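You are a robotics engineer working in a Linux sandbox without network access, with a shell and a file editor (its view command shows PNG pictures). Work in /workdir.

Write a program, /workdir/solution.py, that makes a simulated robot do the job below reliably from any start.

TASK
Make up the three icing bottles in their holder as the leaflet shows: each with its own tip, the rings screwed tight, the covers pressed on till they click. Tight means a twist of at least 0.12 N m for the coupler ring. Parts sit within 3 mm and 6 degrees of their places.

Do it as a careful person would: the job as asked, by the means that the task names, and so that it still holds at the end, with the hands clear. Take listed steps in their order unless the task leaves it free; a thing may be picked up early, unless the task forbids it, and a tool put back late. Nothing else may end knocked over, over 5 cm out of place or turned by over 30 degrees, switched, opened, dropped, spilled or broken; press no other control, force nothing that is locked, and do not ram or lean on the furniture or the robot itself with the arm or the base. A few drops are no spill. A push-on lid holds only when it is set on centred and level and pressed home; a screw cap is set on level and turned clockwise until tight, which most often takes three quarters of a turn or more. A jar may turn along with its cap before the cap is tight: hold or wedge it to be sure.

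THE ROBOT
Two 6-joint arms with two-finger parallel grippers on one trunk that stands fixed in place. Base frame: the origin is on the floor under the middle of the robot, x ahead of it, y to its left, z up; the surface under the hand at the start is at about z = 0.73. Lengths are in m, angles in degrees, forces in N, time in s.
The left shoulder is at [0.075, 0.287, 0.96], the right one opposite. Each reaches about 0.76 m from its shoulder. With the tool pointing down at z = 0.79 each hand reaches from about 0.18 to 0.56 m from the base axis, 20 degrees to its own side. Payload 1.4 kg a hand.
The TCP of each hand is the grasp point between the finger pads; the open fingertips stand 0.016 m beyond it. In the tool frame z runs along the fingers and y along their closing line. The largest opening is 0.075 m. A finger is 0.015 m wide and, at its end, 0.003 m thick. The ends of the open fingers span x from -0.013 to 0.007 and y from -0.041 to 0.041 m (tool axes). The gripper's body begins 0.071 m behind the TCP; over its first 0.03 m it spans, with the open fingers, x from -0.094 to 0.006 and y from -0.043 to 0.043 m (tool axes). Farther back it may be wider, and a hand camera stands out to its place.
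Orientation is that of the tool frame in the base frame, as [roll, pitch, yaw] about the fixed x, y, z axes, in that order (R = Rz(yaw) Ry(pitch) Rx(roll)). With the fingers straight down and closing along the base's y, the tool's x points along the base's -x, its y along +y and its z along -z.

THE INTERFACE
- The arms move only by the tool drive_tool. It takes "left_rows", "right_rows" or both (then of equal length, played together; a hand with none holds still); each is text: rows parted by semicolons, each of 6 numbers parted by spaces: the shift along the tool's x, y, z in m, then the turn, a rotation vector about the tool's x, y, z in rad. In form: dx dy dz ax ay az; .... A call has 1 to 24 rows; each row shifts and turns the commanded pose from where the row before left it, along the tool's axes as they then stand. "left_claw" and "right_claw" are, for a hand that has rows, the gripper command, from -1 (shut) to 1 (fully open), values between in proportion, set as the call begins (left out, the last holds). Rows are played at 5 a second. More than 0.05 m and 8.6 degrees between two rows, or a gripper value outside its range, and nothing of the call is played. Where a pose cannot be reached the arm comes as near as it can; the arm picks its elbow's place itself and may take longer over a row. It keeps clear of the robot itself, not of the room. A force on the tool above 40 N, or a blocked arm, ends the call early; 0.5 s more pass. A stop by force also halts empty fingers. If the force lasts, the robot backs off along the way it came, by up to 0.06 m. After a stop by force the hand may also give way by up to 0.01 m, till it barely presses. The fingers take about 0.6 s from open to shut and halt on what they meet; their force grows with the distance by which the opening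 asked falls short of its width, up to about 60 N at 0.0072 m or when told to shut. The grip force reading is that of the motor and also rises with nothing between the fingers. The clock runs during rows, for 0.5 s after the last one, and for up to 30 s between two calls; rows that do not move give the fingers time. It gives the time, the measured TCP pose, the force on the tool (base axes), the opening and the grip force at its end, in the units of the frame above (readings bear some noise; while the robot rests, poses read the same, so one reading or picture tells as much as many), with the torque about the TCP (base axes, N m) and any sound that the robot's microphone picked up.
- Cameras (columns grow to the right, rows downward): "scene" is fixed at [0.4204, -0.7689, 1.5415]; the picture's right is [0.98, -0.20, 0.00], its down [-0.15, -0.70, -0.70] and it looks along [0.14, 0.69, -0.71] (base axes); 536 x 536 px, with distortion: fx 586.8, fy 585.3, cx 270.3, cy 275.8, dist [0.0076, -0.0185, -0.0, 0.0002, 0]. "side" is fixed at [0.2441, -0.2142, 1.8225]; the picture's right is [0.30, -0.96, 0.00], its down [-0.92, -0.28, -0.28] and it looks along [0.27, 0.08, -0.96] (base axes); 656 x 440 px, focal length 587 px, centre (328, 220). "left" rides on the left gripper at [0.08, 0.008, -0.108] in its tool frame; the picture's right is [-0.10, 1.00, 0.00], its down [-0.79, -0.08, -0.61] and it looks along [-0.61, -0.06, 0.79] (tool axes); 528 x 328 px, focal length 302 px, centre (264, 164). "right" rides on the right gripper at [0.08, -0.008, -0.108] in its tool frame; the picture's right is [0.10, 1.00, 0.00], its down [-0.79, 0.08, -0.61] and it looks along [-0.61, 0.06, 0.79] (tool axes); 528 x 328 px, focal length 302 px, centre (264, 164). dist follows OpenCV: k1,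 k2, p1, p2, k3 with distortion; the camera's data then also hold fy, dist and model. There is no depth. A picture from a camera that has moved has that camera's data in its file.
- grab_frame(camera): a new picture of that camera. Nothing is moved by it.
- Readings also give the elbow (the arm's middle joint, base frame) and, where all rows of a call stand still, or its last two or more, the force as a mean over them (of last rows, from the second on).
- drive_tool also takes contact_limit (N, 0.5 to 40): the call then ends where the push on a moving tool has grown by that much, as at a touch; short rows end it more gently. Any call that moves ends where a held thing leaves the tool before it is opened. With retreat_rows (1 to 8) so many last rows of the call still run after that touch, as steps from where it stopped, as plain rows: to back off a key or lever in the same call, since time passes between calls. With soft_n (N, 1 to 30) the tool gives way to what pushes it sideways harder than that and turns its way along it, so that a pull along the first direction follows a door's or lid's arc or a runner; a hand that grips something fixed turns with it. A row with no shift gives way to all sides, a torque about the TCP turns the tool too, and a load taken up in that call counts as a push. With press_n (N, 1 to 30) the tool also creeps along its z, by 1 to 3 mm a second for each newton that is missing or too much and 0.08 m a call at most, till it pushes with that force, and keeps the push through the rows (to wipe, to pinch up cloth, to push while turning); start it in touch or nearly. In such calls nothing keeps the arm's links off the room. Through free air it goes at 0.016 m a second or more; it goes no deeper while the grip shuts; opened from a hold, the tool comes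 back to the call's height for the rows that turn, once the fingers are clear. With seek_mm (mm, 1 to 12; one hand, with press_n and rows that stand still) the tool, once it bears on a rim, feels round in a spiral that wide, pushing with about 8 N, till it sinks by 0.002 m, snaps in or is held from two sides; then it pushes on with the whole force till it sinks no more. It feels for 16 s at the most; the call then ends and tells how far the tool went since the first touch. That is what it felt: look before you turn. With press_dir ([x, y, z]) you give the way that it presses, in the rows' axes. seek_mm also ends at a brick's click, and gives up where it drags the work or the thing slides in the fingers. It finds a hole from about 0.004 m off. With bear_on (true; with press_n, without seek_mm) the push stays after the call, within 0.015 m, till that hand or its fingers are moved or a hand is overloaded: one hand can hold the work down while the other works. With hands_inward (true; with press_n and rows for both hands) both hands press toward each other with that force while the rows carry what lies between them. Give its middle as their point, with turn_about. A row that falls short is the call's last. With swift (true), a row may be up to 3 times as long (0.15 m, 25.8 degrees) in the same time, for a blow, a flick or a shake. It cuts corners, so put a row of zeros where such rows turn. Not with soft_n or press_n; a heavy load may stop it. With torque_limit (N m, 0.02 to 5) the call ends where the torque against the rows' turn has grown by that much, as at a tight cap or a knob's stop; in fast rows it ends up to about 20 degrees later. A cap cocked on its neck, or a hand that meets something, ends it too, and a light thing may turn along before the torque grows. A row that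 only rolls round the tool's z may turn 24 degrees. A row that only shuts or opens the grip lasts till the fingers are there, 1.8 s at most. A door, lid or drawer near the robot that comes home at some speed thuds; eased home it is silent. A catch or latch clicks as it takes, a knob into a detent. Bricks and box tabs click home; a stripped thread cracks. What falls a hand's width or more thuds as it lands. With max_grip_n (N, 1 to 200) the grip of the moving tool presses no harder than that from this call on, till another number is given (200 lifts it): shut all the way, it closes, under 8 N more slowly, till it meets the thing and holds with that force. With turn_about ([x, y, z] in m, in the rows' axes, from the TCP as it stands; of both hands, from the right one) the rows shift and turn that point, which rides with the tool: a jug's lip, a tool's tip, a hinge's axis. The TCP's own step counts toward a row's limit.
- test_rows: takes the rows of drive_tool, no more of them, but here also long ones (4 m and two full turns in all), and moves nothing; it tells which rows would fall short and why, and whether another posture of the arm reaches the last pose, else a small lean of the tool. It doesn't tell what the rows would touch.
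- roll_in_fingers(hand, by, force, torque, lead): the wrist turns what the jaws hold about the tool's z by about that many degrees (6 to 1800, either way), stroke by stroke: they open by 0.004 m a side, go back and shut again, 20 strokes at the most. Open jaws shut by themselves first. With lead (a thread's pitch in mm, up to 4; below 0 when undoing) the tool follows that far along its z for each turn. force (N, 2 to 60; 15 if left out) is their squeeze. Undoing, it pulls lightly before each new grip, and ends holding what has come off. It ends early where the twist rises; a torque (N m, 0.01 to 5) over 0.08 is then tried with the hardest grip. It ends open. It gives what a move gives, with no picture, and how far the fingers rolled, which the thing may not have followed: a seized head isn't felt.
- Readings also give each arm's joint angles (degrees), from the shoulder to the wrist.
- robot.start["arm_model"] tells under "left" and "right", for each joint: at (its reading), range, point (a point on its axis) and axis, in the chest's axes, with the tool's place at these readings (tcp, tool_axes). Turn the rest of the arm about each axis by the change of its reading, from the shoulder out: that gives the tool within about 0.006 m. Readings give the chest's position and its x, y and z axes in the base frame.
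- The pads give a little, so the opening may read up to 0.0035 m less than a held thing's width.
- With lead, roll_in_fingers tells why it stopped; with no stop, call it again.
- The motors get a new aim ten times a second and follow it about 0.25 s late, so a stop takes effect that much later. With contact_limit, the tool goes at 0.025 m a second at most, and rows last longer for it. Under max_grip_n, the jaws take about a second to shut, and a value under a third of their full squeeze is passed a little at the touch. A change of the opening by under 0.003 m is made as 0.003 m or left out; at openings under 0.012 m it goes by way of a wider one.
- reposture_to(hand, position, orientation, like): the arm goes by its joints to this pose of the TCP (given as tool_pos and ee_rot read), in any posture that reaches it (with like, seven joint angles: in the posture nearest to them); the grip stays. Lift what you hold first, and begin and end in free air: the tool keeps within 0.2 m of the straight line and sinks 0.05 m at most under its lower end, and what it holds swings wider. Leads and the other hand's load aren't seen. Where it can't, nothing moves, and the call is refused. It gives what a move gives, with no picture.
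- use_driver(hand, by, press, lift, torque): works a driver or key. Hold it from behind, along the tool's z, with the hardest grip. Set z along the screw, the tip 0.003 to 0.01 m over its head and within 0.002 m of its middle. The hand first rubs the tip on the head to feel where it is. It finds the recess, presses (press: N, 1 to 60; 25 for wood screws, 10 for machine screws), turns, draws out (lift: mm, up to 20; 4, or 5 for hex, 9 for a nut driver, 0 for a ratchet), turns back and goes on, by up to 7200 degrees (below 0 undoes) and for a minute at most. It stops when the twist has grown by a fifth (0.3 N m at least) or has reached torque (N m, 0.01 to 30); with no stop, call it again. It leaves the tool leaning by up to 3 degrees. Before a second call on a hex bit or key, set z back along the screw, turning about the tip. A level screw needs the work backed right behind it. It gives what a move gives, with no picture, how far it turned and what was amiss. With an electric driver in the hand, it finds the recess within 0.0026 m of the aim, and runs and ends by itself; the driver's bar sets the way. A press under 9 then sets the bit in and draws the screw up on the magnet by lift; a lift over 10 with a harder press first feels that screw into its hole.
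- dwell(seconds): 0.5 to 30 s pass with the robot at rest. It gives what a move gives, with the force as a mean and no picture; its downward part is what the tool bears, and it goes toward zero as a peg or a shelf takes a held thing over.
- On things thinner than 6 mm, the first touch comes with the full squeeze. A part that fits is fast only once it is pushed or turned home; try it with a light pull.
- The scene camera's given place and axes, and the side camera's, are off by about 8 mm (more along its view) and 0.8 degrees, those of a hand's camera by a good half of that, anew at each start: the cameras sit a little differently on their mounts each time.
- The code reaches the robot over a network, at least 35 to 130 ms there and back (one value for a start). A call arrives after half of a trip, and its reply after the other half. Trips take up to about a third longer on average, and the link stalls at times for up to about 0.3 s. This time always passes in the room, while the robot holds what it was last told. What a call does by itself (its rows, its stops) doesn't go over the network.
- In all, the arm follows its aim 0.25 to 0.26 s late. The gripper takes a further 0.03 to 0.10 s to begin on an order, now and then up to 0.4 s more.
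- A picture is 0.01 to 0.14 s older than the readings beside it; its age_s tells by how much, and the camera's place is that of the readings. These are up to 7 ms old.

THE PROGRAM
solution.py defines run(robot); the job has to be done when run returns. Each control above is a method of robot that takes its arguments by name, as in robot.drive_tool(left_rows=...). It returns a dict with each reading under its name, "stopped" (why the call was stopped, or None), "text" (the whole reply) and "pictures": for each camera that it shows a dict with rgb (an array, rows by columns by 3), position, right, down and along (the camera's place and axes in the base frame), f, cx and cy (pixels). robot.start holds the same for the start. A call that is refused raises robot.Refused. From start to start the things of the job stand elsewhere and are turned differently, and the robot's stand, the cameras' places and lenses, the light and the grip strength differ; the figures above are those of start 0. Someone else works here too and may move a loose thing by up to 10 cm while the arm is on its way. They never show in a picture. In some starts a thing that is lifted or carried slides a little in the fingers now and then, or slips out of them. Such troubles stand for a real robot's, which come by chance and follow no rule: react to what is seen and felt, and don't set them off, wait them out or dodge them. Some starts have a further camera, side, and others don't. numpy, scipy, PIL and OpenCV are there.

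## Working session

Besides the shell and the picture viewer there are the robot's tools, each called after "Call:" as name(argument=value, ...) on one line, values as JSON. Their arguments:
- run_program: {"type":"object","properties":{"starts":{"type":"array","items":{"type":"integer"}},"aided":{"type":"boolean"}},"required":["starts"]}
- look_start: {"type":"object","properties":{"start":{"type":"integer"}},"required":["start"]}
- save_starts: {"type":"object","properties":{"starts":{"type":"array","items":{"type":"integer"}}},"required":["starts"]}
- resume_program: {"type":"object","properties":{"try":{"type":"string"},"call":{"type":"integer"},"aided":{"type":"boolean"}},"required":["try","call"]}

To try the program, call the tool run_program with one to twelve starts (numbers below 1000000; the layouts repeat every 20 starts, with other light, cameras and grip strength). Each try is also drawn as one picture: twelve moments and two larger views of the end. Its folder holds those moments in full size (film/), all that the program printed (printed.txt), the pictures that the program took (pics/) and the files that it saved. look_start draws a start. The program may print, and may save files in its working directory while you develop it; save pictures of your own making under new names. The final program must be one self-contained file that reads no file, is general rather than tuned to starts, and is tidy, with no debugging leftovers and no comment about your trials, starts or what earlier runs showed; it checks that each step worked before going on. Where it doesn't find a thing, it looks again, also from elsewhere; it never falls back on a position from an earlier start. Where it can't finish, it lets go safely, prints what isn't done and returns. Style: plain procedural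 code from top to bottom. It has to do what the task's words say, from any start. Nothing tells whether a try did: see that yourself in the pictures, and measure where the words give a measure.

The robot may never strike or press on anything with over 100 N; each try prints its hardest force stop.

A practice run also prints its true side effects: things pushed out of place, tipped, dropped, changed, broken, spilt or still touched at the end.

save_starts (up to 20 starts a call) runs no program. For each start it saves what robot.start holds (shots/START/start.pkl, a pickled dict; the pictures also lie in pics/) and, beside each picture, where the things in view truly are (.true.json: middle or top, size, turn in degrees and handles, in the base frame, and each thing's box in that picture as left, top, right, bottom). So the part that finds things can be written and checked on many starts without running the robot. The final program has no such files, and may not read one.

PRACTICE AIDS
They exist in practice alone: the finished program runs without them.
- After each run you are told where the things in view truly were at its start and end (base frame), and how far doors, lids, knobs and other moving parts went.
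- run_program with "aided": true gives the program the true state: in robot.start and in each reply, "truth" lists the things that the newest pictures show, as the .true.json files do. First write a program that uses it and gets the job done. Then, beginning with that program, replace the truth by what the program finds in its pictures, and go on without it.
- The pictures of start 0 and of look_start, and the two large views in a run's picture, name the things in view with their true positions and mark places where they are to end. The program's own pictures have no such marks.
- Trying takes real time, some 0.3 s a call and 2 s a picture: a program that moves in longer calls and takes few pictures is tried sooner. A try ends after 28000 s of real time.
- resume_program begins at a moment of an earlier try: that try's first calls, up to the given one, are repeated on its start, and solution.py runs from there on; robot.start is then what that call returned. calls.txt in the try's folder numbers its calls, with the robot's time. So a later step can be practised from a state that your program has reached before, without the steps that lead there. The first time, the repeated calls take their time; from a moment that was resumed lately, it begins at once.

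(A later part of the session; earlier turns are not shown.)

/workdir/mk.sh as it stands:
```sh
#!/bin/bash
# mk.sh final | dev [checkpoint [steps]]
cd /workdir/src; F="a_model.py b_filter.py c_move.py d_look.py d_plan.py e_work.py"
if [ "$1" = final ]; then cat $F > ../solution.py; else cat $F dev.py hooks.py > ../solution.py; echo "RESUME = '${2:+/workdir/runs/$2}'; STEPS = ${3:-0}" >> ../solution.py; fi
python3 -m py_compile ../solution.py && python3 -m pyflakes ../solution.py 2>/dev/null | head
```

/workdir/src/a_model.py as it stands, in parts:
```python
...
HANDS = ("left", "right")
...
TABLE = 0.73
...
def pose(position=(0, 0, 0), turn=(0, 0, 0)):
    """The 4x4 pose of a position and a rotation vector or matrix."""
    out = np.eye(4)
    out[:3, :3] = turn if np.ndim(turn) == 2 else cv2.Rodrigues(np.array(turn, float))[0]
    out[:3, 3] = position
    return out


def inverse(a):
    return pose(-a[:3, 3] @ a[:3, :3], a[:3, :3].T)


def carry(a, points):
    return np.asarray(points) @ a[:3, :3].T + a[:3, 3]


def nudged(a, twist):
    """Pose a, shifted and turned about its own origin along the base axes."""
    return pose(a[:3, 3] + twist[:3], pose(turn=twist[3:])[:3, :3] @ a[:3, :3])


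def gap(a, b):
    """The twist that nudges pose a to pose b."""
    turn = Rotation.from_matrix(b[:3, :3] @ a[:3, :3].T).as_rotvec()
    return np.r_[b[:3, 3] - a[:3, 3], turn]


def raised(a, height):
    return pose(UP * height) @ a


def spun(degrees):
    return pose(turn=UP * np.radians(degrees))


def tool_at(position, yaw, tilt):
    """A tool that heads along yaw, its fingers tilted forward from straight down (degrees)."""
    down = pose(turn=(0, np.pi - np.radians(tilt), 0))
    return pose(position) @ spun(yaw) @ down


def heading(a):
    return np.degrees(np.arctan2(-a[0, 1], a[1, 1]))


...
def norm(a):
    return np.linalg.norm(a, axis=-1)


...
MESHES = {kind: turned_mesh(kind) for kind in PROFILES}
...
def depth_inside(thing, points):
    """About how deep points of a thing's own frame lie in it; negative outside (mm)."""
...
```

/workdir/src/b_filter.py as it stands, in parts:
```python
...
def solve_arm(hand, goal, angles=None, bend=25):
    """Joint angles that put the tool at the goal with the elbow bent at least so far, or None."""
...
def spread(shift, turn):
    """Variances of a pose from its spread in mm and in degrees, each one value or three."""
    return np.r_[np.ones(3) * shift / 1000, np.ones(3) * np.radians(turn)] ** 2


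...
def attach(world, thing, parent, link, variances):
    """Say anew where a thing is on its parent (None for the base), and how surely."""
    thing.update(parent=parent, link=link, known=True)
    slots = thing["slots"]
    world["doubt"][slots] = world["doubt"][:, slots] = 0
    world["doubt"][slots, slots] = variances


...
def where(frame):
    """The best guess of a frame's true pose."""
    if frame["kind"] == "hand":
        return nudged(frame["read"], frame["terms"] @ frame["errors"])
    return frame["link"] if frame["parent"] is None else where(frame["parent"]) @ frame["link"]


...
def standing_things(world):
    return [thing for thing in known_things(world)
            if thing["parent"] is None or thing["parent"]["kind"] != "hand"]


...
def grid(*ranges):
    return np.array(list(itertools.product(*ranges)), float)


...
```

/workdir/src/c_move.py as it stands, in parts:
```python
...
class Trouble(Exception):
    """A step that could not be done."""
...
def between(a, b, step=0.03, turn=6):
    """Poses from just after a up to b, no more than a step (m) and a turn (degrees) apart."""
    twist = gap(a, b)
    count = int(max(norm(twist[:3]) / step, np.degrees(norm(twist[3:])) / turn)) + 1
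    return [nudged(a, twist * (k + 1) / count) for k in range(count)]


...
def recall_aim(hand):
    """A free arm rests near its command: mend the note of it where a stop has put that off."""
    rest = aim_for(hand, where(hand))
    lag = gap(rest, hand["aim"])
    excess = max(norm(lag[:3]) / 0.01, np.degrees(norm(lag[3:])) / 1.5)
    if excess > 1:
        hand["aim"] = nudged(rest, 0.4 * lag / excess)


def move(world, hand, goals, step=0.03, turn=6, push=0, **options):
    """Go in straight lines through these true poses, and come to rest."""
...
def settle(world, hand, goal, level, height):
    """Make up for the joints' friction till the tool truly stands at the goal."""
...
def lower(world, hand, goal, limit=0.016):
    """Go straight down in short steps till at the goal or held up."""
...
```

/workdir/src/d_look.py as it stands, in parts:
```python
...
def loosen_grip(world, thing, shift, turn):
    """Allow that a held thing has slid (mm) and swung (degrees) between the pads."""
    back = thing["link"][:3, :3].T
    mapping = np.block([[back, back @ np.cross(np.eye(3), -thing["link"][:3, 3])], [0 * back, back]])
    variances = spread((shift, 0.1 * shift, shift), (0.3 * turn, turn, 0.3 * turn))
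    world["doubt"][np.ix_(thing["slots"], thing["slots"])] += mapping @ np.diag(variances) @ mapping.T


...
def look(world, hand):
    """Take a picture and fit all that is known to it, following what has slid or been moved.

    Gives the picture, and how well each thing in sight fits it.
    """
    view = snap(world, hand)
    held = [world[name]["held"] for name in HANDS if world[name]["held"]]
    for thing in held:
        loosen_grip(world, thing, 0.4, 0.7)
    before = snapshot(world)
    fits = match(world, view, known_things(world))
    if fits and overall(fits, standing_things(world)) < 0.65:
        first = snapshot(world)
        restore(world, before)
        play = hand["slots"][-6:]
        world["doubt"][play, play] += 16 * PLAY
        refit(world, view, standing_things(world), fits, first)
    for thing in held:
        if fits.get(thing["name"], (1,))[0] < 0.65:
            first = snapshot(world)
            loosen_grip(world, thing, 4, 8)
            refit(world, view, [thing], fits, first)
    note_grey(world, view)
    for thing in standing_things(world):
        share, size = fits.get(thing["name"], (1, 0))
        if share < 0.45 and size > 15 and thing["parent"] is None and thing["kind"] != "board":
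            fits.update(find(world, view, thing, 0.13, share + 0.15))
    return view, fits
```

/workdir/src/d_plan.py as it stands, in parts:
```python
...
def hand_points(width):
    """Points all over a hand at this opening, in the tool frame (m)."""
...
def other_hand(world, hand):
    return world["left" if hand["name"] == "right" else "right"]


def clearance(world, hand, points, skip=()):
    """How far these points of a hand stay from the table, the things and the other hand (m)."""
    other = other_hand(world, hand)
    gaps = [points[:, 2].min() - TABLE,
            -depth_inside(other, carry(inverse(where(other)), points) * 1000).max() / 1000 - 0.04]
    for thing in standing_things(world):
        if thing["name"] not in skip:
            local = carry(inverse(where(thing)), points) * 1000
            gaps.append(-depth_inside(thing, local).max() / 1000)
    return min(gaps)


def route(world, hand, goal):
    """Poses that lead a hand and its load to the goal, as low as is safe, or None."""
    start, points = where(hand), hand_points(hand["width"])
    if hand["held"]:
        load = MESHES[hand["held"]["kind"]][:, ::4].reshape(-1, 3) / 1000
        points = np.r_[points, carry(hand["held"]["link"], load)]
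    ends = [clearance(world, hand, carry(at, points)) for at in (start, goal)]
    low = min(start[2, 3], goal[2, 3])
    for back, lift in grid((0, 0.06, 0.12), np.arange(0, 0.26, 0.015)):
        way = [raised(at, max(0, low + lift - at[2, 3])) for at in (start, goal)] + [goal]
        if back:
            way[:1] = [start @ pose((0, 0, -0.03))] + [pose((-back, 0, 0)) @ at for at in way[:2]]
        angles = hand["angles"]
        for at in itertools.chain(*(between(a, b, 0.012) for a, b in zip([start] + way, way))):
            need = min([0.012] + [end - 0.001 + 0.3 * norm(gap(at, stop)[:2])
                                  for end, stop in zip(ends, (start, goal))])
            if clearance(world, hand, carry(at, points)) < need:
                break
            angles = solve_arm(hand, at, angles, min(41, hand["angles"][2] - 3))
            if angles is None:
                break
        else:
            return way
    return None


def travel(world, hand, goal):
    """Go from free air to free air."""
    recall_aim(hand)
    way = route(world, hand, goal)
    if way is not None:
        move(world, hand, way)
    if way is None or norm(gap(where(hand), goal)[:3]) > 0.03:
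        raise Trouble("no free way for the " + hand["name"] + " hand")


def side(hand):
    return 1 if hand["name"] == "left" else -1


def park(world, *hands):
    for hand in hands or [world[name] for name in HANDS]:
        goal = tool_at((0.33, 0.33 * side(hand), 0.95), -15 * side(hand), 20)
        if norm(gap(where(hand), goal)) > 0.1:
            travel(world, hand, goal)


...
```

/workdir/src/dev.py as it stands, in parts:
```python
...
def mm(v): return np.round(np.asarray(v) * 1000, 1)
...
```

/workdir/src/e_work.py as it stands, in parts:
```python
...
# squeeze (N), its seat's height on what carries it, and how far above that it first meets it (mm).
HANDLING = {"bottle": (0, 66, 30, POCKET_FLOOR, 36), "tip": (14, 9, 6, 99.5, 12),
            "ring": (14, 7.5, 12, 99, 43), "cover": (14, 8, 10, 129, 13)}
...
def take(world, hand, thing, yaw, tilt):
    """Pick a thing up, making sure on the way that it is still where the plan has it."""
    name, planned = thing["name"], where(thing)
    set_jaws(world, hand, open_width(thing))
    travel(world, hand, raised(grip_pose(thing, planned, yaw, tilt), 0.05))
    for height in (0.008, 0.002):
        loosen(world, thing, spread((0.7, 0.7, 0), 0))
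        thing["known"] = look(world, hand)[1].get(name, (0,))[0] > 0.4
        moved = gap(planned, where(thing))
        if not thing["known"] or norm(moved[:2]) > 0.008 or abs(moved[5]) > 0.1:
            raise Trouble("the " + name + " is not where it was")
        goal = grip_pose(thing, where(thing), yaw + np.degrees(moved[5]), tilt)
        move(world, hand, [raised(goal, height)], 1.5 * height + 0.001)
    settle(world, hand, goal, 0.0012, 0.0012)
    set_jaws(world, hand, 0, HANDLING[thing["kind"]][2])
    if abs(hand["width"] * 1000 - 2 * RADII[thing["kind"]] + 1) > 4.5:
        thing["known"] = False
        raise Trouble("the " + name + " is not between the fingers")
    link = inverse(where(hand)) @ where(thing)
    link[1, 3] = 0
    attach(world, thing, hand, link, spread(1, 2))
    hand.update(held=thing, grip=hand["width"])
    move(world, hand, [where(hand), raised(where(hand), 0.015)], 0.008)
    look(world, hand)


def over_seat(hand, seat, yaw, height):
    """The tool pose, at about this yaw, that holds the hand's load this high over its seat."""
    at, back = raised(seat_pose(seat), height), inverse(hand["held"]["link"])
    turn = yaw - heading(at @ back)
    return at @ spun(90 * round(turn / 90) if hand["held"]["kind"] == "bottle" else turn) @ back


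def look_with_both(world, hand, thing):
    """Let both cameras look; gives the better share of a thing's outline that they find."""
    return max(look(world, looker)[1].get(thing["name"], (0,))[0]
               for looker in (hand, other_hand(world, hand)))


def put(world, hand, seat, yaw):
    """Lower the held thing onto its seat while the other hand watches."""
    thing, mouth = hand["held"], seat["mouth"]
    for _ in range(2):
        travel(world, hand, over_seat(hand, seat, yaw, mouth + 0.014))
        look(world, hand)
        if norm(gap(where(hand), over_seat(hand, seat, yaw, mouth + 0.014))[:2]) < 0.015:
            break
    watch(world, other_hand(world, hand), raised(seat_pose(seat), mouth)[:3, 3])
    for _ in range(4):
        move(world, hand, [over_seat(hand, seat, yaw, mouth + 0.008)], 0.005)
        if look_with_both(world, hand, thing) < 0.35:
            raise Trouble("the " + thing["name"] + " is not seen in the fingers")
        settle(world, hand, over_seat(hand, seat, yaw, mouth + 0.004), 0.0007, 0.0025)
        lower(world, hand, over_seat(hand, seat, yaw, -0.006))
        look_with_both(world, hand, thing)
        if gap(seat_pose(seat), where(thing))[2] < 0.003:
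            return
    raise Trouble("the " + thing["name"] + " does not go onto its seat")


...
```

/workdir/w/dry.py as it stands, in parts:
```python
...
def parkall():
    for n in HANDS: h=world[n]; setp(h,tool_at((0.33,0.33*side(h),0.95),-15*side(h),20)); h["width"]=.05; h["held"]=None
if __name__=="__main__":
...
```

```bash
cd /workdir && cp -r src old/src_023 && python3 - <<'EOF'
import re
p='src/d_plan.py'; s=open(p).read()
a=s.index('def clearance('); b=s.index('def travel(')
new='''def clearance(world, hand, points, skip=()):
    """How far a hand's points stay from the table, the things and the other hand (m)."""
    other = other_hand(world, hand)
    gaps = [points[..., 2] - TABLE]
    for thing in standing_things(world) + [other]:
        if thing["name"] not in skip:
            local = carry(inverse(where(thing)), points) * 1000
            gaps.append(-depth_inside(thing, local) / 1000 - 0.04 * (thing is other))
    return np.min(gaps, axis=(0, -1))


AMPLE, SCANT = 0.02, 0.006  # the margin that a way should have, and the least that will do


def margin(world, hand, points, leg, ends):
    """The least clearance on a straight leg, but for what is as tight at the ends of the way."""
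    poses = np.array(between(*leg, 0.012, 3))
    room = clearance(world, hand, points @ poses[:, :3, :3].swapaxes(1, 2) + poses[:, None, :3, 3])
    excused = np.min([tight - 0.001 + norm(poses[:, :2, 3] - end[:2, 3]) for end, tight in ends], 0)
    worst, angles = room[room < excused].min(initial=AMPLE), hand["angles"]
    for at in poses[::-3] if worst > SCANT else ():
        angles = solve_arm(hand, at, angles, min(40, hand["angles"][2] - 4))
        if angles is None:
            return 0
    return worst


def route(world, hand, goal):
    """Poses that lead a hand and its load to the goal by a short way with room, or None."""
    start, points = where(hand), hand_points(hand["width"])
    if hand["held"]:
        load = MESHES[hand["held"]["kind"]][:, ::4].reshape(-1, 3) / 1000
        points = np.r_[points, carry(hand["held"]["link"], load)]
    ends = [(at, clearance(world, hand, carry(at, points))) for at in (start, goal)]
    exits = [], []
    for (end, _), found in zip(ends, exits):
        for back, lift in grid((0, 0.04, 0.1), (0, 0.02, 0.04, 0.07, 0.1, 0.13, 0.17, 0.21)):
            via = pose(carry(spun(heading(end)), (-back, 0, lift))) @ end
            found.append((via, 2 * back + lift, margin(world, hand, points, (end, via), ends)))
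    choices = [(out + into + norm(gap(a, b)[:3]), min(first, last), a, b)
               for (a, out, first), (b, into, last) in itertools.product(*exits)]
    best, way = SCANT, None
    for _, bound, a, b in sorted(choices, key=lambda choice: choice[0]):
        if bound > best:
            room = min(bound, margin(world, hand, points, (a, b), ends))
            if room > best:
                best, way = room + 0.001, [a, b, goal]
    return way


'''
s=s[:a]+new+s[b:]
s=s.replace('''    for hand in hands or [world[name] for name in HANDS]:
        goal = tool_at((0.33, 0.33 * side(hand), 0.95), -15 * side(hand), 20)
''','''    """Take these hands, or both with the outer one first, out of the way."""
    both = sorted((world[name] for name in HANDS), key=lambda hand: -where(hand)[1, 3] * side(hand))
    for hand in hands or both:
        goal = tool_at((0.32, 0.37 * side(hand), 0.95), -5 * side(hand), 20)
''')
open(p,'w').write(s)

p='src/c_move.py'; s=open(p).read()
s=s.replace('norm(lag[:3]) / 0.01, np.degrees(norm(lag[3:])) / 1.5)','norm(lag[:3]) / 0.016, np.degrees(norm(lag[3:])) / 2.2)')
s=s.replace('nudged(rest, 0.4 * lag / excess)','nudged(rest, 0.3 * lag / excess)')
open(p,'w').write(s)

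p='src/d_look.py'; s=open(p).read()
s=s.replace('if share < 0.45 and size > 15','if share < 0.52 and size > 15')
open(p,'w').write(s)

p='src/e_work.py'; s=open(p).read()
s=s.replace('"tip": (14, 9, 6, 99.5, 12)','"tip": (11, 13.5, 6, 99.5, 12)')
s=s.replace('''    attach(world, thing, hand, link, spread(1, 2))
    hand.update(held=thing, grip=hand["width"])
    move(world, hand, [where(hand), raised(where(hand), 0.015)], 0.008)
''','''    attach(world, thing, hand, link, spread(1, 2))
    if thing["kind"] == "tip":  # its cone rolls between the pads as they shut
        loosen_grip(world, thing, 2.5, 0)
    hand.update(held=thing, grip=hand["width"])
    move(world, hand, [where(hand), raised(where(hand), 0.02)], 0.008)
''')
s=s.replace('''    for _ in range(4):
        move(world, hand, [over_seat(hand, seat, yaw, mouth + 0.008)], 0.005)
        if look_with_both(world, hand, thing) < 0.35:
            raise Trouble("the " + thing["name"] + " is not seen in the fingers")
        settle(world, hand, over_seat(hand, seat, yaw, mouth + 0.004), 0.0007, 0.0025)
        lower(world, hand, over_seat(hand, seat, yaw, -0.006))
''','''    for ahead in (0, 0, -0.0025, 0.0025):  # the hand's own camera tells this direction worst
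        move(world, hand, [over_seat(hand, seat, yaw, mouth + 0.008)], 0.005)
        if look_with_both(world, hand, thing) < 0.35:
            raise Trouble("the " + thing["name"] + " is not seen in the fingers")
        shift = pose(carry(spun(yaw), (ahead, 0, 0)))
        settle(world, hand, shift @ over_seat(hand, seat, yaw, mouth + 0.004), 0.0007, 0.0025)
        lower(world, hand, shift @ over_seat(hand, seat, yaw, -0.006))
''')
open(p,'w').write(s)
EOF
sed -i 's/tool_at((0.33,0.33\*side(h),0.95),-15\*side(h),20)/tool_at((0.32,0.37*side(h),0.95),-5*side(h),20)/' w/dry.py
cat > w/t19.py <<'EOF'
exec(open('/workdir/w/lib.py').read())
def why(world,h,goal):
    t=time.time(); w=route(world,h,goal); t=time.time()-t
    if w is None: print("NONE %.1fs"%t); return
    points = hand_points(h["width"])
    if h["held"]: points=np.r_[points, carry(h["held"]["link"], MESHES[h["held"]["kind"]][:, ::4].reshape(-1, 3) / 1000)]
    ends=[(at, clearance(world, h, carry(at, points))) for at in (where(h), goal)]
    print([mm(x[:3,3]) for x in [where(h)]+w], mm([margin(world,h,points,l,ends) for l in zip([where(h)]+w,w)]),"%.1fs"%t)
for run,n in (("023_start4",921),("023_start2",170)):
    world=pickle.load(open('/workdir/runs/%s/cp_%04d.pkl'%(run,n),'rb'))[0]; h=world["left"]
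    why(world,h,tool_at((0.32, 0.37, 0.95), -5, 20))
for run,n,name in (("023_start1",638,"left"),("023_start8",274,"right"),("023_start8",732,"left"),("023_start9",669,"left")):
    world,h,v,r=load(run,n); thing,seat=world["steps"][0]
    why(world,h,over_seat(h,seat,-20 if name=="left" else 30,seat["mouth"]+.014))
EOF
python3 w/t19.py; python3 w/dry.py
```

```text
[array([523.2, 106.7, 894.3]), array([486.7,  90.3, 894.3]), array([320., 370., 950.]), array([320., 370., 950.])] [20. 20. 20.] 0.4s
[array([518.5, 117.2, 852.4]), array([518.5, 117.2, 852.4]), array([ 320.,  370., 1050.]), array([320., 370., 950.])] [20.  11.8 20. ] 0.5s
[array([ 439.6, -220.1,  771.2]), array([ 439.6, -220.1,  791.2]), array([484.2, 128.8, 939.8]), array([521.8, 115.1, 919.8])] [20. 20. 20.] 0.6s
[array([ 582.7, -159.7,  765.7]), array([ 582.7, -159.7,  935.7]), array([488.7,  84.7, 932.2]), array([523.3, 104.7, 892.2])] [20. 20. 20.] 0.8s
[array([ 433.6, -217.1,  759. ]), array([ 433.6, -217.1,  779. ]), array([483.3, 125.2, 941.7]), array([520.9, 111.6, 921.7])] [20.  19.9 19.3] 0.5s
[array([ 439.1, -219.9,  771.8]), array([ 439.1, -219.9,  771.8]), array([484.3, 131.5, 940.6]), array([521.9, 117.8, 920.6])] [20.  19.2 19.4] 0.5s
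left [101, 115, 99, 52, 84, 99, 110, 58]
right [100, 115, 99, 52, 84, 99, 110, 58]
yellow bottle holder ('left', (40, np.float64(14.0), np.float64(0.0))) 0.1s True [array([471.3, 334.8, 918.4]), array([531.2, -47. , 882.4]), array([531.2, -47. , 862.4])] 0.7s
green bottle holder ('left', (25, np.float64(-9.0), np.float64(0.0))) 0.0s True [array([541.1, 235.1, 888.6]), array([531.1,  35. , 882.6]), array([531.1,  35. , 862.6])] 0.4s
pink bottle holder ('left', (20, np.float64(6.000000000000001), np.float64(0.0))) 0.0s True [array([581.1, 334.9, 818.7]), array([531.1, 117. , 902.7]), array([531.1, 117. , 862.7])] 0.4s
black tip yellow bottle ('right', (25, 10, 20)) 0.5s True [array([ 516.5, -151. ,  876. ]), array([526.8, -48.9, 915.5]), array([526.8, -48.9, 895.5])] 0.4s
silver tip green bottle ('left', (30, -40, -30)) 0.6s True [array([ 411.5, -120.2,  815.5]), array([526.5,  38.2, 915. ]), array([526.5,  38.2, 895. ])] 0.6s
gold tip pink bottle ('right', (45, 10, 30)) 1.3s True [array([ 588.6, -151.5,  943.6]), array([524.7, 112.8, 933.1]), array([524.7, 112.8, 893.1])] 0.7s
ring 3 yellow bottle ('right', (25, 10, 20)) 0.5s True [array([ 590.3, -221.2,  872.8]), array([525.6, -49.3, 942.8]), array([525.6, -49.3, 922.8])] 0.4s
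   strokes right 25 75 -20 0.7s
ring 2 green bottle ('right', (35, 10, 20)) 1.0s True [array([ 513.3, -221.5,  941.4]), array([523.7,  32. , 941.4]), array([523.7,  32. , 921.4])] 0.5s
   strokes left 25 10 -70 0.5s
ring 1 pink bottle ('left', (45, -50, -20)) 1.4s True [array([ 440.2, -211.9,  789.7]), array([484.4, 134.3, 939.7]), array([522. , 120.6, 919.7])] 0.6s
   strokes left 20 30 -70 0.1s
cover 3 yellow bottle ('right', (25, 0, 20)) 0.5s True [array([ 590.2, -285. ,  843.3]), array([525.6, -49.3, 943.3]), array([525.6, -49.3, 923.3])] 0.4s
cover 2 green bottle ('right', (35, 0, 30)) 1.0s True [array([ 513.2, -285. ,  901.9]), array([524.3,  30.6, 961.9]), array([524.3,  30.6, 921.9])] 0.7s
cover 1 pink bottle ('right', (45, 0, 40)) 1.3s True [array([ 436.4, -285. ,  790.2]), array([493.2,  84.5, 940.2]), array([523.9, 110.2, 920.2])] 0.5s
```

```bash
cd /workdir && ./mk.sh dev
```

```text
(no output)
```

Call:
run_program(starts=[100,101,102,103,104,105,106,107,111,112,117,118], aided=true)

```text
start 100: the program ran to its end; ended at 1646 s after 948 calls; force stops 0; side effects: none; picture: runs/024_start100/film.png
truly, at the start (base frame, m): marble bottle holder middle [0.532, 0.035, 0.761], turned -90.0 degrees; pink icing bottle middle [0.582, 0.335, 0.793], turned -84.0 degrees; gold piping tip middle [0.597, -0.15, 0.759], turned -90.0 degrees; green icing bottle middle [0.542, 0.235, 0.793], turned -99.0 degrees; silver piping tip middle [0.447, -0.15, 0.759], turned -90.0 degrees; yellow icing bottle middle [0.472, 0.335, 0.793], turned -76.0 degrees; black piping tip middle [0.522, -0.15, 0.759], turned -90.0 degrees; coupler ring middle [0.447, -0.22, 0.746], turned 180.0 degrees; tip cover middle [0.447, -0.285, 0.748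], turned 180.0 degrees; coupler ring middle [0.522, -0.22, 0.746], turned 180.0 degrees; tip cover middle [0.522, -0.285, 0.748], turned 180.0 degrees; coupler ring middle [0.597, -0.22, 0.746], turned 180.0 degrees; tip cover middle [0.597, -0.285, 0.748], turned 180.0 degrees; bottle board middle [0.522, 0.035, 0.734], turned -90.0 degrees
truly, at the end (base frame, m): marble bottle holder middle [0.533, 0.035, 0.761], turned -90.0 degrees; pink icing bottle middle [0.533, 0.117, 0.802], turned -94.0 degrees; gold piping tip middle [0.534, 0.116, 0.868], turned -91.0 degrees; green icing bottle middle [0.534, 0.035, 0.802], turned -92.0 degrees; silver piping tip middle [0.534, 0.035, 0.868], turned -65.0 degrees; yellow icing bottle middle [0.533, -0.047, 0.802], turned -92.0 degrees; black piping tip middle [0.534, -0.046, 0.868], turned -94.0 degrees; coupler ring middle [0.533, 0.117, 0.844], turned -154.0 degrees; tip cover middle [0.534, 0.116, 0.885], turned -143.0 degrees; coupler ring middle [0.534, 0.035, 0.844], turned -162.0 degrees; tip cover middle [0.534, 0.035, 0.885], turned -144.0 degrees; coupler ring middle [0.533, -0.047, 0.844], turned -171.0 degrees; tip cover middle [0.534, -0.046, 0.885], turned -164.0 degrees; bottle board middle [0.522, 0.035, 0.734], turned -90.0 degrees

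start 101: the program ran to its end; ended at 1646 s after 965 calls; force stops 0; side effects: none; picture: runs/024_start101/film.png
truly, at the start (base frame, m): marble bottle holder middle [0.532, 0.035, 0.761], turned -90.0 degrees; pink icing bottle middle [0.582, 0.335, 0.793], turned -84.0 degrees; gold piping tip middle [0.597, -0.15, 0.759], turned -90.0 degrees; green icing bottle middle [0.542, 0.235, 0.793], turned -99.0 degrees; silver piping tip middle [0.447, -0.15, 0.759], turned -90.0 degrees; yellow icing bottle middle [0.472, 0.335, 0.793], turned -76.0 degrees; black piping tip middle [0.522, -0.15, 0.759], turned -90.0 degrees; coupler ring middle [0.447, -0.22, 0.746], turned 180.0 degrees; tip cover middle [0.447, -0.285, 0.748], turned 180.0 degrees; coupler ring middle [0.522, -0.22, 0.746], turned 180.0 degrees; tip cover middle [0.522, -0.285, 0.748], turned 180.0 degrees; coupler ring middle [0.597, -0.22, 0.746], turned 180.0 degrees; tip cover middle [0.597, -0.285, 0.748], turned 180.0 degrees; bottle board middle [0.522, 0.035, 0.734], turned -90.0 degrees
truly, at the end (base frame, m): marble bottle holder middle [0.533, 0.035, 0.761], turned -90.0 degrees; pink icing bottle middle [0.533, 0.116, 0.802], turned -94.0 degrees; gold piping tip middle [0.532, 0.117, 0.868], turned -85.0 degrees; green icing bottle middle [0.532, 0.035, 0.802], turned -92.0 degrees; silver piping tip middle [0.532, 0.035, 0.868], turned -68.0 degrees; yellow icing bottle middle [0.532, -0.047, 0.802], turned -95.0 degrees; black piping tip middle [0.532, -0.048, 0.868], turned -94.0 degrees; coupler ring middle [0.533, 0.116, 0.844], turned -154.0 degrees; tip cover middle [0.532, 0.117, 0.885], turned -144.0 degrees; coupler ring middle [0.532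, 0.035, 0.844], turned -171.0 degrees; tip cover middle [0.532, 0.035, 0.885], turned -147.0 degrees; coupler ring middle [0.532, -0.047, 0.844], turned -174.0 degrees; tip cover middle [0.532, -0.048, 0.885], turned -162.0 degrees

start 102: the program ran to its end; ended at 1613 s after 964 calls; force stops 0; side effects: none; picture: runs/024_start102/film.png
truly, at the start (base frame, m): marble bottle holder middle [0.532, 0.035, 0.761], turned -90.0 degrees; pink icing bottle middle [0.582, 0.335, 0.793], turned -84.0 degrees; gold piping tip middle [0.597, -0.15, 0.759], turned -90.0 degrees; green icing bottle middle [0.542, 0.235, 0.793], turned -99.0 degrees; silver piping tip middle [0.447, -0.15, 0.759], turned -90.0 degrees; yellow icing bottle middle [0.472, 0.335, 0.793], turned -76.0 degrees; black piping tip middle [0.522, -0.15, 0.759], turned -90.0 degrees; coupler ring middle [0.447, -0.22, 0.746], turned 180.0 degrees; tip cover middle [0.447, -0.285, 0.748], turned 180.0 degrees; coupler ring middle [0.522, -0.22, 0.746], turned 180.0 degrees; tip cover middle [0.522, -0.285, 0.748], turned 180.0 degrees; coupler ring middle [0.597, -0.22, 0.746], turned 180.0 degrees; tip cover middle [0.597, -0.285, 0.748], turned 180.0 degrees; bottle board middle [0.522, 0.035, 0.734], turned -90.0 degrees
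truly, at the end (base frame, m): marble bottle holder middle [0.533, 0.035, 0.761], turned -90.0 degrees; pink icing bottle middle [0.533, 0.117, 0.802], turned -93.0 degrees; gold piping tip middle [0.534, 0.116, 0.868], turned -80.0 degrees; green icing bottle middle [0.533, 0.035, 0.802], turned -94.0 degrees; silver piping tip middle [0.533, 0.035, 0.868], turned -86.0 degrees; yellow icing bottle middle [0.533, -0.048, 0.802], turned -92.0 degrees; black piping tip middle [0.533, -0.047, 0.868], turned -80.0 degrees; coupler ring middle [0.533, 0.117, 0.844], turned -153.0 degrees; tip cover middle [0.534, 0.116, 0.885], turned -140.0 degrees; coupler ring middle [0.533, 0.035, 0.844], turned -173.0 degrees; tip cover middle [0.533, 0.035, 0.885], turned -149.0 degrees; coupler ring middle [0.533, -0.048, 0.844], turned -171.0 degrees; tip cover middle [0.533, -0.047, 0.885], turned -161.0 degrees; bottle board middle [0.522, 0.035, 0.734], turned -90.0 degrees

start 103: the program ran to its end; ended at 1627 s after 937 calls; force stops 0; side effects: none; picture: runs/024_start103/film.png
truly, at the start (base frame, m): marble bottle holder middle [0.532, 0.035, 0.761], turned -90.0 degrees; pink icing bottle middle [0.582, 0.335, 0.793], turned -84.0 degrees; gold piping tip middle [0.597, -0.15, 0.759], turned -90.0 degrees; green icing bottle middle [0.542, 0.235, 0.793], turned -99.0 degrees; silver piping tip middle [0.447, -0.15, 0.759], turned -90.0 degrees; yellow icing bottle middle [0.472, 0.335, 0.793], turned -76.0 degrees; black piping tip middle [0.522, -0.15, 0.759], turned -90.0 degrees; coupler ring middle [0.447, -0.22, 0.746], turned 180.0 degrees; tip cover middle [0.447, -0.285, 0.748], turned 180.0 degrees; coupler ring middle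 [0.522, -0.22, 0.746], turned 180.0 degrees; tip cover middle [0.522, -0.285, 0.748], turned 180.0 degrees; coupler ring middle [0.597, -0.22, 0.746], turned 180.0 degrees; tip cover middle [0.597, -0.285, 0.748], turned 180.0 degrees; bottle board middle [0.522, 0.035, 0.734], turned -90.0 degrees
truly, at the end (base frame, m): marble bottle holder middle [0.533, 0.035, 0.761], turned -90.0 degrees; pink icing bottle middle [0.533, 0.116, 0.802], turned -93.0 degrees; gold piping tip middle [0.533, 0.117, 0.868], turned -82.0 degrees; green icing bottle middle [0.533, 0.034, 0.802], turned -92.0 degrees; silver piping tip middle [0.533, 0.033, 0.868], turned -58.0 degrees; yellow icing bottle middle [0.532, -0.047, 0.802], turned -94.0 degrees; black piping tip middle [0.533, -0.047, 0.868], turned -101.0 degrees; coupler ring middle [0.533, 0.116, 0.844], turned -156.0 degrees; tip cover middle [0.533, 0.117, 0.885], turned -140.0 degrees; coupler ring middle [0.533, 0.034, 0.844], turned -155.0 degrees; tip cover middle [0.533, 0.033, 0.885], turned -149.0 degrees; coupler ring middle [0.532, -0.047, 0.844], turned -169.0 degrees; tip cover middle [0.533, -0.047, 0.885], turned -160.0 degrees; bottle board middle [0.522, 0.035, 0.734], turned -90.0 degrees

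start 104: the program ran to its end; ended at 1616 s after 933 calls; force stops 0; side effects: none; picture: runs/024_start104/film.png
truly, at the start (base frame, m): marble bottle holder middle [0.532, 0.035, 0.761], turned -90.0 degrees; pink icing bottle middle [0.582, 0.335, 0.793], turned -84.0 degrees; gold piping tip middle [0.597, -0.15, 0.759], turned -90.0 degrees; green icing bottle middle [0.542, 0.235, 0.793], turned -99.0 degrees; silver piping tip middle [0.447, -0.15, 0.759], turned -90.0 degrees; yellow icing bottle middle [0.472, 0.335, 0.793], turned -76.0 degrees; black piping tip middle [0.522, -0.15, 0.759], turned -90.0 degrees; coupler ring middle [0.447, -0.22, 0.746], turned 180.0 degrees; tip cover middle [0.447, -0.285, 0.748], turned 180.0 degrees; coupler ring middle [0.522, -0.22, 0.746], turned 180.0 degrees; tip cover middle [0.522, -0.285, 0.748], turned 180.0 degrees; coupler ring middle [0.597, -0.22, 0.746], turned 180.0 degrees; tip cover middle [0.597, -0.285, 0.748], turned 180.0 degrees; bottle board middle [0.522, 0.035, 0.734], turned -90.0 degrees
truly, at the end (base frame, m): marble bottle holder middle [0.533, 0.035, 0.761], turned -90.0 degrees; pink icing bottle middle [0.533, 0.116, 0.802], turned -94.0 degrees; gold piping tip middle [0.533, 0.117, 0.868], turned -77.0 degrees; green icing bottle middle [0.533, 0.035, 0.802], turned -93.0 degrees; silver piping tip middle [0.534, 0.034, 0.868], turned -83.0 degrees; yellow icing bottle middle [0.532, -0.047, 0.802], turned -95.0 degrees; black piping tip middle [0.533, -0.047, 0.868], turned -88.0 degrees; coupler ring middle [0.533, 0.116, 0.844], turned -152.0 degrees; tip cover middle [0.533, 0.117, 0.885], turned -139.0 degrees; coupler ring middle [0.533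, 0.035, 0.844], turned -175.0 degrees; tip cover middle [0.534, 0.034, 0.885], turned -150.0 degrees; coupler ring middle [0.532, -0.047, 0.844], turned -173.0 degrees; tip cover middle [0.533, -0.047, 0.885], turned -159.0 degrees

start 105: the program ran to its end; ended at 1640 s after 950 calls; force stops 0; side effects: none; picture: runs/024_start105/film.png
truly, at the start (base frame, m): marble bottle holder middle [0.532, 0.035, 0.761], turned -90.0 degrees; pink icing bottle middle [0.582, 0.335, 0.793], turned -84.0 degrees; gold piping tip middle [0.597, -0.15, 0.759], turned -90.0 degrees; green icing bottle middle [0.542, 0.235, 0.793], turned -99.0 degrees; silver piping tip middle [0.447, -0.15, 0.759], turned -90.0 degrees; yellow icing bottle middle [0.472, 0.335, 0.793], turned -76.0 degrees; black piping tip middle [0.522, -0.15, 0.759], turned -90.0 degrees; coupler ring middle [0.447, -0.22, 0.746], turned 180.0 degrees; tip cover middle [0.447, -0.285, 0.748], turned 180.0 degrees; coupler ring middle [0.522, -0.22, 0.746], turned 180.0 degrees; tip cover middle [0.522, -0.285, 0.748], turned 180.0 degrees; coupler ring middle [0.597, -0.22, 0.746], turned 180.0 degrees; tip cover middle [0.597, -0.285, 0.748], turned 180.0 degrees; bottle board middle [0.522, 0.035, 0.734], turned -90.0 degrees
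truly, at the end (base frame, m): marble bottle holder middle [0.533, 0.035, 0.761], turned -90.0 degrees; pink icing bottle middle [0.533, 0.117, 0.802], turned -94.0 degrees; gold piping tip middle [0.533, 0.117, 0.868], turned -72.0 degrees; green icing bottle middle [0.532, 0.035, 0.802], turned -94.0 degrees; silver piping tip middle [0.532, 0.034, 0.868], turned -93.0 degrees; yellow icing bottle middle [0.532, -0.047, 0.802], turned -94.0 degrees; black piping tip middle [0.532, -0.047, 0.868], turned -86.0 degrees; coupler ring middle [0.533, 0.117, 0.844], turned -154.0 degrees; tip cover middle [0.533, 0.117, 0.885], turned -140.0 degrees; coupler ring middle [0.532, 0.035, 0.844], turned -173.0 degrees; tip cover middle [0.532, 0.034, 0.885], turned -149.0 degrees; coupler ring middle [0.532, -0.047, 0.844], turned -174.0 degrees; tip cover middle [0.532, -0.047, 0.885], turned -165.0 degrees; bottle board middle [0.522, 0.035, 0.734], turned -90.0 degrees

start 106: the program ran to its end; ended at 1671 s after 957 calls; force stops 0; side effects: none; picture: runs/024_start106/film.png
truly, at the start (base frame, m): marble bottle holder middle [0.532, 0.035, 0.761], turned -90.0 degrees; pink icing bottle middle [0.582, 0.335, 0.793], turned -84.0 degrees; gold piping tip middle [0.597, -0.15, 0.759], turned -90.0 degrees; green icing bottle middle [0.542, 0.235, 0.793], turned -99.0 degrees; silver piping tip middle [0.447, -0.15, 0.759], turned -90.0 degrees; yellow icing bottle middle [0.472, 0.335, 0.793], turned -76.0 degrees; black piping tip middle [0.522, -0.15, 0.759], turned -90.0 degrees; coupler ring middle [0.447, -0.22, 0.746], turned 180.0 degrees; tip cover middle [0.447, -0.285, 0.748], turned 180.0 degrees; coupler ring middle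 [0.522, -0.22, 0.746], turned 180.0 degrees; tip cover middle [0.522, -0.285, 0.748], turned 180.0 degrees; coupler ring middle [0.597, -0.22, 0.746], turned 180.0 degrees; tip cover middle [0.597, -0.285, 0.748], turned 180.0 degrees; bottle board middle [0.522, 0.035, 0.734], turned -90.0 degrees
truly, at the end (base frame, m): marble bottle holder middle [0.532, 0.035, 0.761], turned -90.0 degrees; pink icing bottle middle [0.532, 0.117, 0.802], turned -92.0 degrees; gold piping tip middle [0.532, 0.117, 0.868], turned -63.0 degrees; green icing bottle middle [0.532, 0.035, 0.802], turned -94.0 degrees; silver piping tip middle [0.532, 0.035, 0.868], turned -72.0 degrees; yellow icing bottle middle [0.532, -0.047, 0.802], turned -95.0 degrees; black piping tip middle [0.532, -0.047, 0.868], turned -76.0 degrees; coupler ring middle [0.532, 0.117, 0.844], turned -152.0 degrees; tip cover middle [0.532, 0.117, 0.885], turned -142.0 degrees; coupler ring middle [0.532, 0.035, 0.844], turned -165.0 degrees; tip cover middle [0.532, 0.035, 0.885], turned -149.0 degrees; coupler ring middle [0.532, -0.047, 0.844], turned -174.0 degrees; tip cover middle [0.532, -0.047, 0.885], turned -159.0 degrees; bottle board middle [0.522, 0.035, 0.734], turned -90.0 degrees

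start 107: the program ran to its end; ended at 1583 s after 926 calls; force stops 0; side effects: none; picture: runs/024_start107/film.png
truly, at the start (base frame, m): marble bottle holder middle [0.532, 0.035, 0.761], turned -90.0 degrees; pink icing bottle middle [0.582, 0.335, 0.793], turned -84.0 degrees; gold piping tip middle [0.597, -0.15, 0.759], turned -90.0 degrees; green icing bottle middle [0.542, 0.235, 0.793], turned -99.0 degrees; silver piping tip middle [0.447, -0.15, 0.759], turned -90.0 degrees; yellow icing bottle middle [0.472, 0.335, 0.793], turned -76.0 degrees; black piping tip middle [0.522, -0.15, 0.759], turned -90.0 degrees; coupler ring middle [0.447, -0.22, 0.746], turned 180.0 degrees; tip cover middle [0.447, -0.285, 0.748], turned 180.0 degrees; coupler ring middle [0.522, -0.22, 0.746], turned 180.0 degrees; tip cover middle [0.522, -0.285, 0.748], turned 180.0 degrees; coupler ring middle [0.597, -0.22, 0.746], turned 180.0 degrees; tip cover middle [0.597, -0.285, 0.748], turned 180.0 degrees
truly, at the end (base frame, m): marble bottle holder middle [0.532, 0.034, 0.761], turned -90.0 degrees; pink icing bottle middle [0.533, 0.117, 0.802], turned -90.0 degrees; gold piping tip middle [0.532, 0.117, 0.868], turned -84.0 degrees; green icing bottle middle [0.534, 0.035, 0.802], turned -90.0 degrees; silver piping tip middle [0.534, 0.035, 0.868], turned -79.0 degrees; yellow icing bottle middle [0.532, -0.047, 0.802], turned -94.0 degrees; black piping tip middle [0.533, -0.047, 0.868], turned -95.0 degrees; coupler ring middle [0.533, 0.117, 0.844], turned -149.0 degrees; tip cover middle [0.532, 0.117, 0.885], turned -137.0 degrees; coupler ring middle [0.534, 0.035, 0.844], turned -168.0 degrees; tip cover middle [0.534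, 0.035, 0.885], turned -151.0 degrees; coupler ring middle [0.532, -0.047, 0.844], turned -173.0 degrees; tip cover middle [0.533, -0.047, 0.885], turned -160.0 degrees; bottle board middle [0.522, 0.035, 0.734], turned -90.0 degrees

start 111: the program ran to its end; ended at 1692 s after 977 calls; force stops 0; side effects: none; picture: runs/024_start111/film.png
truly, at the start (base frame, m): marble bottle holder middle [0.532, 0.035, 0.761], turned -90.0 degrees; pink icing bottle middle [0.582, 0.335, 0.793], turned -84.0 degrees; gold piping tip middle [0.597, -0.15, 0.759], turned -90.0 degrees; green icing bottle middle [0.542, 0.235, 0.793], turned -99.0 degrees; silver piping tip middle [0.447, -0.15, 0.759], turned -90.0 degrees; yellow icing bottle middle [0.472, 0.335, 0.793], turned -76.0 degrees; black piping tip middle [0.522, -0.15, 0.759], turned -90.0 degrees; coupler ring middle [0.447, -0.22, 0.746], turned 180.0 degrees; tip cover middle [0.447, -0.285, 0.748], turned 180.0 degrees; coupler ring middle [0.522, -0.22, 0.746], turned 180.0 degrees; tip cover middle [0.522, -0.285, 0.748], turned 180.0 degrees; coupler ring middle [0.597, -0.22, 0.746], turned 180.0 degrees; tip cover middle [0.597, -0.285, 0.748], turned 180.0 degrees; bottle board middle [0.522, 0.035, 0.734], turned -90.0 degrees
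truly, at the end (base frame, m): marble bottle holder middle [0.533, 0.034, 0.761], turned -90.0 degrees; pink icing bottle middle [0.533, 0.116, 0.802], turned -94.0 degrees; gold piping tip middle [0.533, 0.116, 0.868], turned -105.0 degrees; green icing bottle middle [0.533, 0.034, 0.802], turned -94.0 degrees; silver piping tip middle [0.533, 0.034, 0.868], turned -96.0 degrees; yellow icing bottle middle [0.533, -0.047, 0.802], turned -91.0 degrees; black piping tip middle [0.533, -0.047, 0.868], turned -89.0 degrees; coupler ring middle [0.533, 0.116, 0.844], turned -153.0 degrees; tip cover middle [0.533, 0.116, 0.885], turned -138.0 degrees; coupler ring middle [0.533, 0.034, 0.844], turned -173.0 degrees; tip cover middle [0.533, 0.034, 0.885], turned -149.0 degrees; coupler ring middle [0.533, -0.047, 0.844], turned -167.0 degrees; tip cover middle [0.533, -0.047, 0.885], turned -161.0 degrees; bottle board middle [0.522, 0.035, 0.734], turned -90.0 degrees

start 112: the program ran to its end; ended at 1650 s after 1002 calls; force stops 0; side effects: none; picture: runs/024_start112/film.png
truly, at the start (base frame, m): marble bottle holder middle [0.532, 0.035, 0.761], turned -90.0 degrees; pink icing bottle middle [0.582, 0.335, 0.793], turned -84.0 degrees; gold piping tip middle [0.597, -0.15, 0.759], turned -90.0 degrees; green icing bottle middle [0.542, 0.235, 0.793], turned -99.0 degrees; silver piping tip middle [0.447, -0.15, 0.759], turned -90.0 degrees; yellow icing bottle middle [0.472, 0.335, 0.793], turned -76.0 degrees; black piping tip middle [0.522, -0.15, 0.759], turned -90.0 degrees; coupler ring middle [0.447, -0.22, 0.746], turned 180.0 degrees; tip cover middle [0.447, -0.285, 0.748], turned 180.0 degrees; coupler ring middle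 [0.522, -0.22, 0.746], turned 180.0 degrees; tip cover middle [0.522, -0.285, 0.748], turned 180.0 degrees; coupler ring middle [0.597, -0.22, 0.746], turned 180.0 degrees; tip cover middle [0.597, -0.285, 0.748], turned 180.0 degrees; bottle board middle [0.522, 0.035, 0.734], turned -90.0 degrees
truly, at the end (base frame, m): marble bottle holder middle [0.532, 0.035, 0.761], turned -90.0 degrees; pink icing bottle middle [0.533, 0.117, 0.802], turned -94.0 degrees; gold piping tip middle [0.533, 0.116, 0.868], turned -94.0 degrees; green icing bottle middle [0.532, 0.034, 0.802], turned -94.0 degrees; silver piping tip middle [0.532, 0.035, 0.868], turned -95.0 degrees; yellow icing bottle middle [0.532, -0.047, 0.802], turned -95.0 degrees; black piping tip middle [0.532, -0.047, 0.868], turned -89.0 degrees; coupler ring middle [0.533, 0.117, 0.844], turned -155.0 degrees; tip cover middle [0.533, 0.116, 0.885], turned -140.0 degrees; coupler ring middle [0.532, 0.034, 0.844], turned -176.0 degrees; tip cover middle [0.532, 0.035, 0.885], turned -149.0 degrees; coupler ring middle [0.532, -0.047, 0.844], turned -173.0 degrees; tip cover middle [0.532, -0.047, 0.885], turned -160.0 degrees; bottle board middle [0.522, 0.035, 0.734], turned -90.0 degrees

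start 117: the program ran to its end; ended at 1627 s after 969 calls; force stops 0; side effects: none; picture: runs/024_start117/film.png
truly, at the start (base frame, m): marble bottle holder middle [0.532, 0.035, 0.761], turned -90.0 degrees; pink icing bottle middle [0.582, 0.335, 0.793], turned -84.0 degrees; gold piping tip middle [0.597, -0.15, 0.759], turned -90.0 degrees; green icing bottle middle [0.542, 0.235, 0.793], turned -99.0 degrees; silver piping tip middle [0.447, -0.15, 0.759], turned -90.0 degrees; yellow icing bottle middle [0.472, 0.335, 0.793], turned -76.0 degrees; black piping tip middle [0.522, -0.15, 0.759], turned -90.0 degrees; coupler ring middle [0.447, -0.22, 0.746], turned 180.0 degrees; tip cover middle [0.447, -0.285, 0.748], turned 180.0 degrees; coupler ring middle [0.522, -0.22, 0.746], turned 180.0 degrees; tip cover middle [0.522, -0.285, 0.748], turned 180.0 degrees; coupler ring middle [0.597, -0.22, 0.746], turned 180.0 degrees; tip cover middle [0.597, -0.285, 0.748], turned 180.0 degrees; bottle board middle [0.522, 0.035, 0.734], turned -90.0 degrees
truly, at the end (base frame, m): marble bottle holder middle [0.533, 0.035, 0.761], turned -90.0 degrees; pink icing bottle middle [0.533, 0.117, 0.802], turned -93.0 degrees; gold piping tip middle [0.533, 0.117, 0.868], turned -87.0 degrees; green icing bottle middle [0.533, 0.035, 0.802], turned -93.0 degrees; silver piping tip middle [0.532, 0.035, 0.868], turned -86.0 degrees; yellow icing bottle middle [0.532, -0.047, 0.802], turned -94.0 degrees; black piping tip middle [0.533, -0.048, 0.868], turned -76.0 degrees; coupler ring middle [0.533, 0.117, 0.844], turned -153.0 degrees; tip cover middle [0.533, 0.117, 0.885], turned -143.0 degrees; coupler ring middle [0.533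, 0.035, 0.844], turned -173.0 degrees; tip cover middle [0.532, 0.035, 0.885], turned -148.0 degrees; coupler ring middle [0.532, -0.047, 0.844], turned -173.0 degrees; tip cover middle [0.533, -0.048, 0.885], turned -149.0 degrees; bottle board middle [0.522, 0.035, 0.734], turned -90.0 degrees

start 118: the program ran to its end; ended at 1702 s after 1010 calls; force stops 0; side effects: none; picture: runs/024_start118/film.png
truly, at the start (base frame, m): marble bottle holder middle [0.532, 0.035, 0.761], turned -90.0 degrees; pink icing bottle middle [0.582, 0.335, 0.793], turned -84.0 degrees; gold piping tip middle [0.597, -0.15, 0.759], turned -90.0 degrees; green icing bottle middle [0.542, 0.235, 0.793], turned -99.0 degrees; silver piping tip middle [0.447, -0.15, 0.759], turned -90.0 degrees; yellow icing bottle middle [0.472, 0.335, 0.793], turned -76.0 degrees; black piping tip middle [0.522, -0.15, 0.759], turned -90.0 degrees; coupler ring middle [0.447, -0.22, 0.746], turned 180.0 degrees; tip cover middle [0.447, -0.285, 0.748], turned 180.0 degrees; coupler ring middle [0.522, -0.22, 0.746], turned 180.0 degrees; tip cover middle [0.522, -0.285, 0.748], turned 180.0 degrees; coupler ring middle [0.597, -0.22, 0.746], turned 180.0 degrees; tip cover middle [0.597, -0.285, 0.748], turned 180.0 degrees; bottle board middle [0.522, 0.035, 0.734], turned -90.0 degrees
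truly, at the end (base frame, m): marble bottle holder middle [0.533, 0.035, 0.761], turned -90.0 degrees; pink icing bottle middle [0.533, 0.117, 0.802], turned -93.0 degrees; gold piping tip middle [0.532, 0.117, 0.868], turned -64.0 degrees; green icing bottle middle [0.533, 0.035, 0.802], turned -92.0 degrees; silver piping tip middle [0.532, 0.035, 0.868], turned -74.0 degrees; yellow icing bottle middle [0.533, -0.048, 0.802], turned -92.0 degrees; black piping tip middle [0.533, -0.047, 0.868], turned -87.0 degrees; coupler ring middle [0.533, 0.117, 0.844], turned -152.0 degrees; tip cover middle [0.532, 0.117, 0.885], turned -139.0 degrees; coupler ring middle [0.533, 0.035, 0.844], turned -171.0 degrees; tip cover middle [0.532, 0.035, 0.885], turned -150.0 degrees; coupler ring middle [0.533, -0.048, 0.844], turned -171.0 degrees; tip cover middle [0.533, -0.047, 0.885], turned -147.0 degrees; bottle board middle [0.522, 0.035, 0.734], turned -90.0 degrees
```

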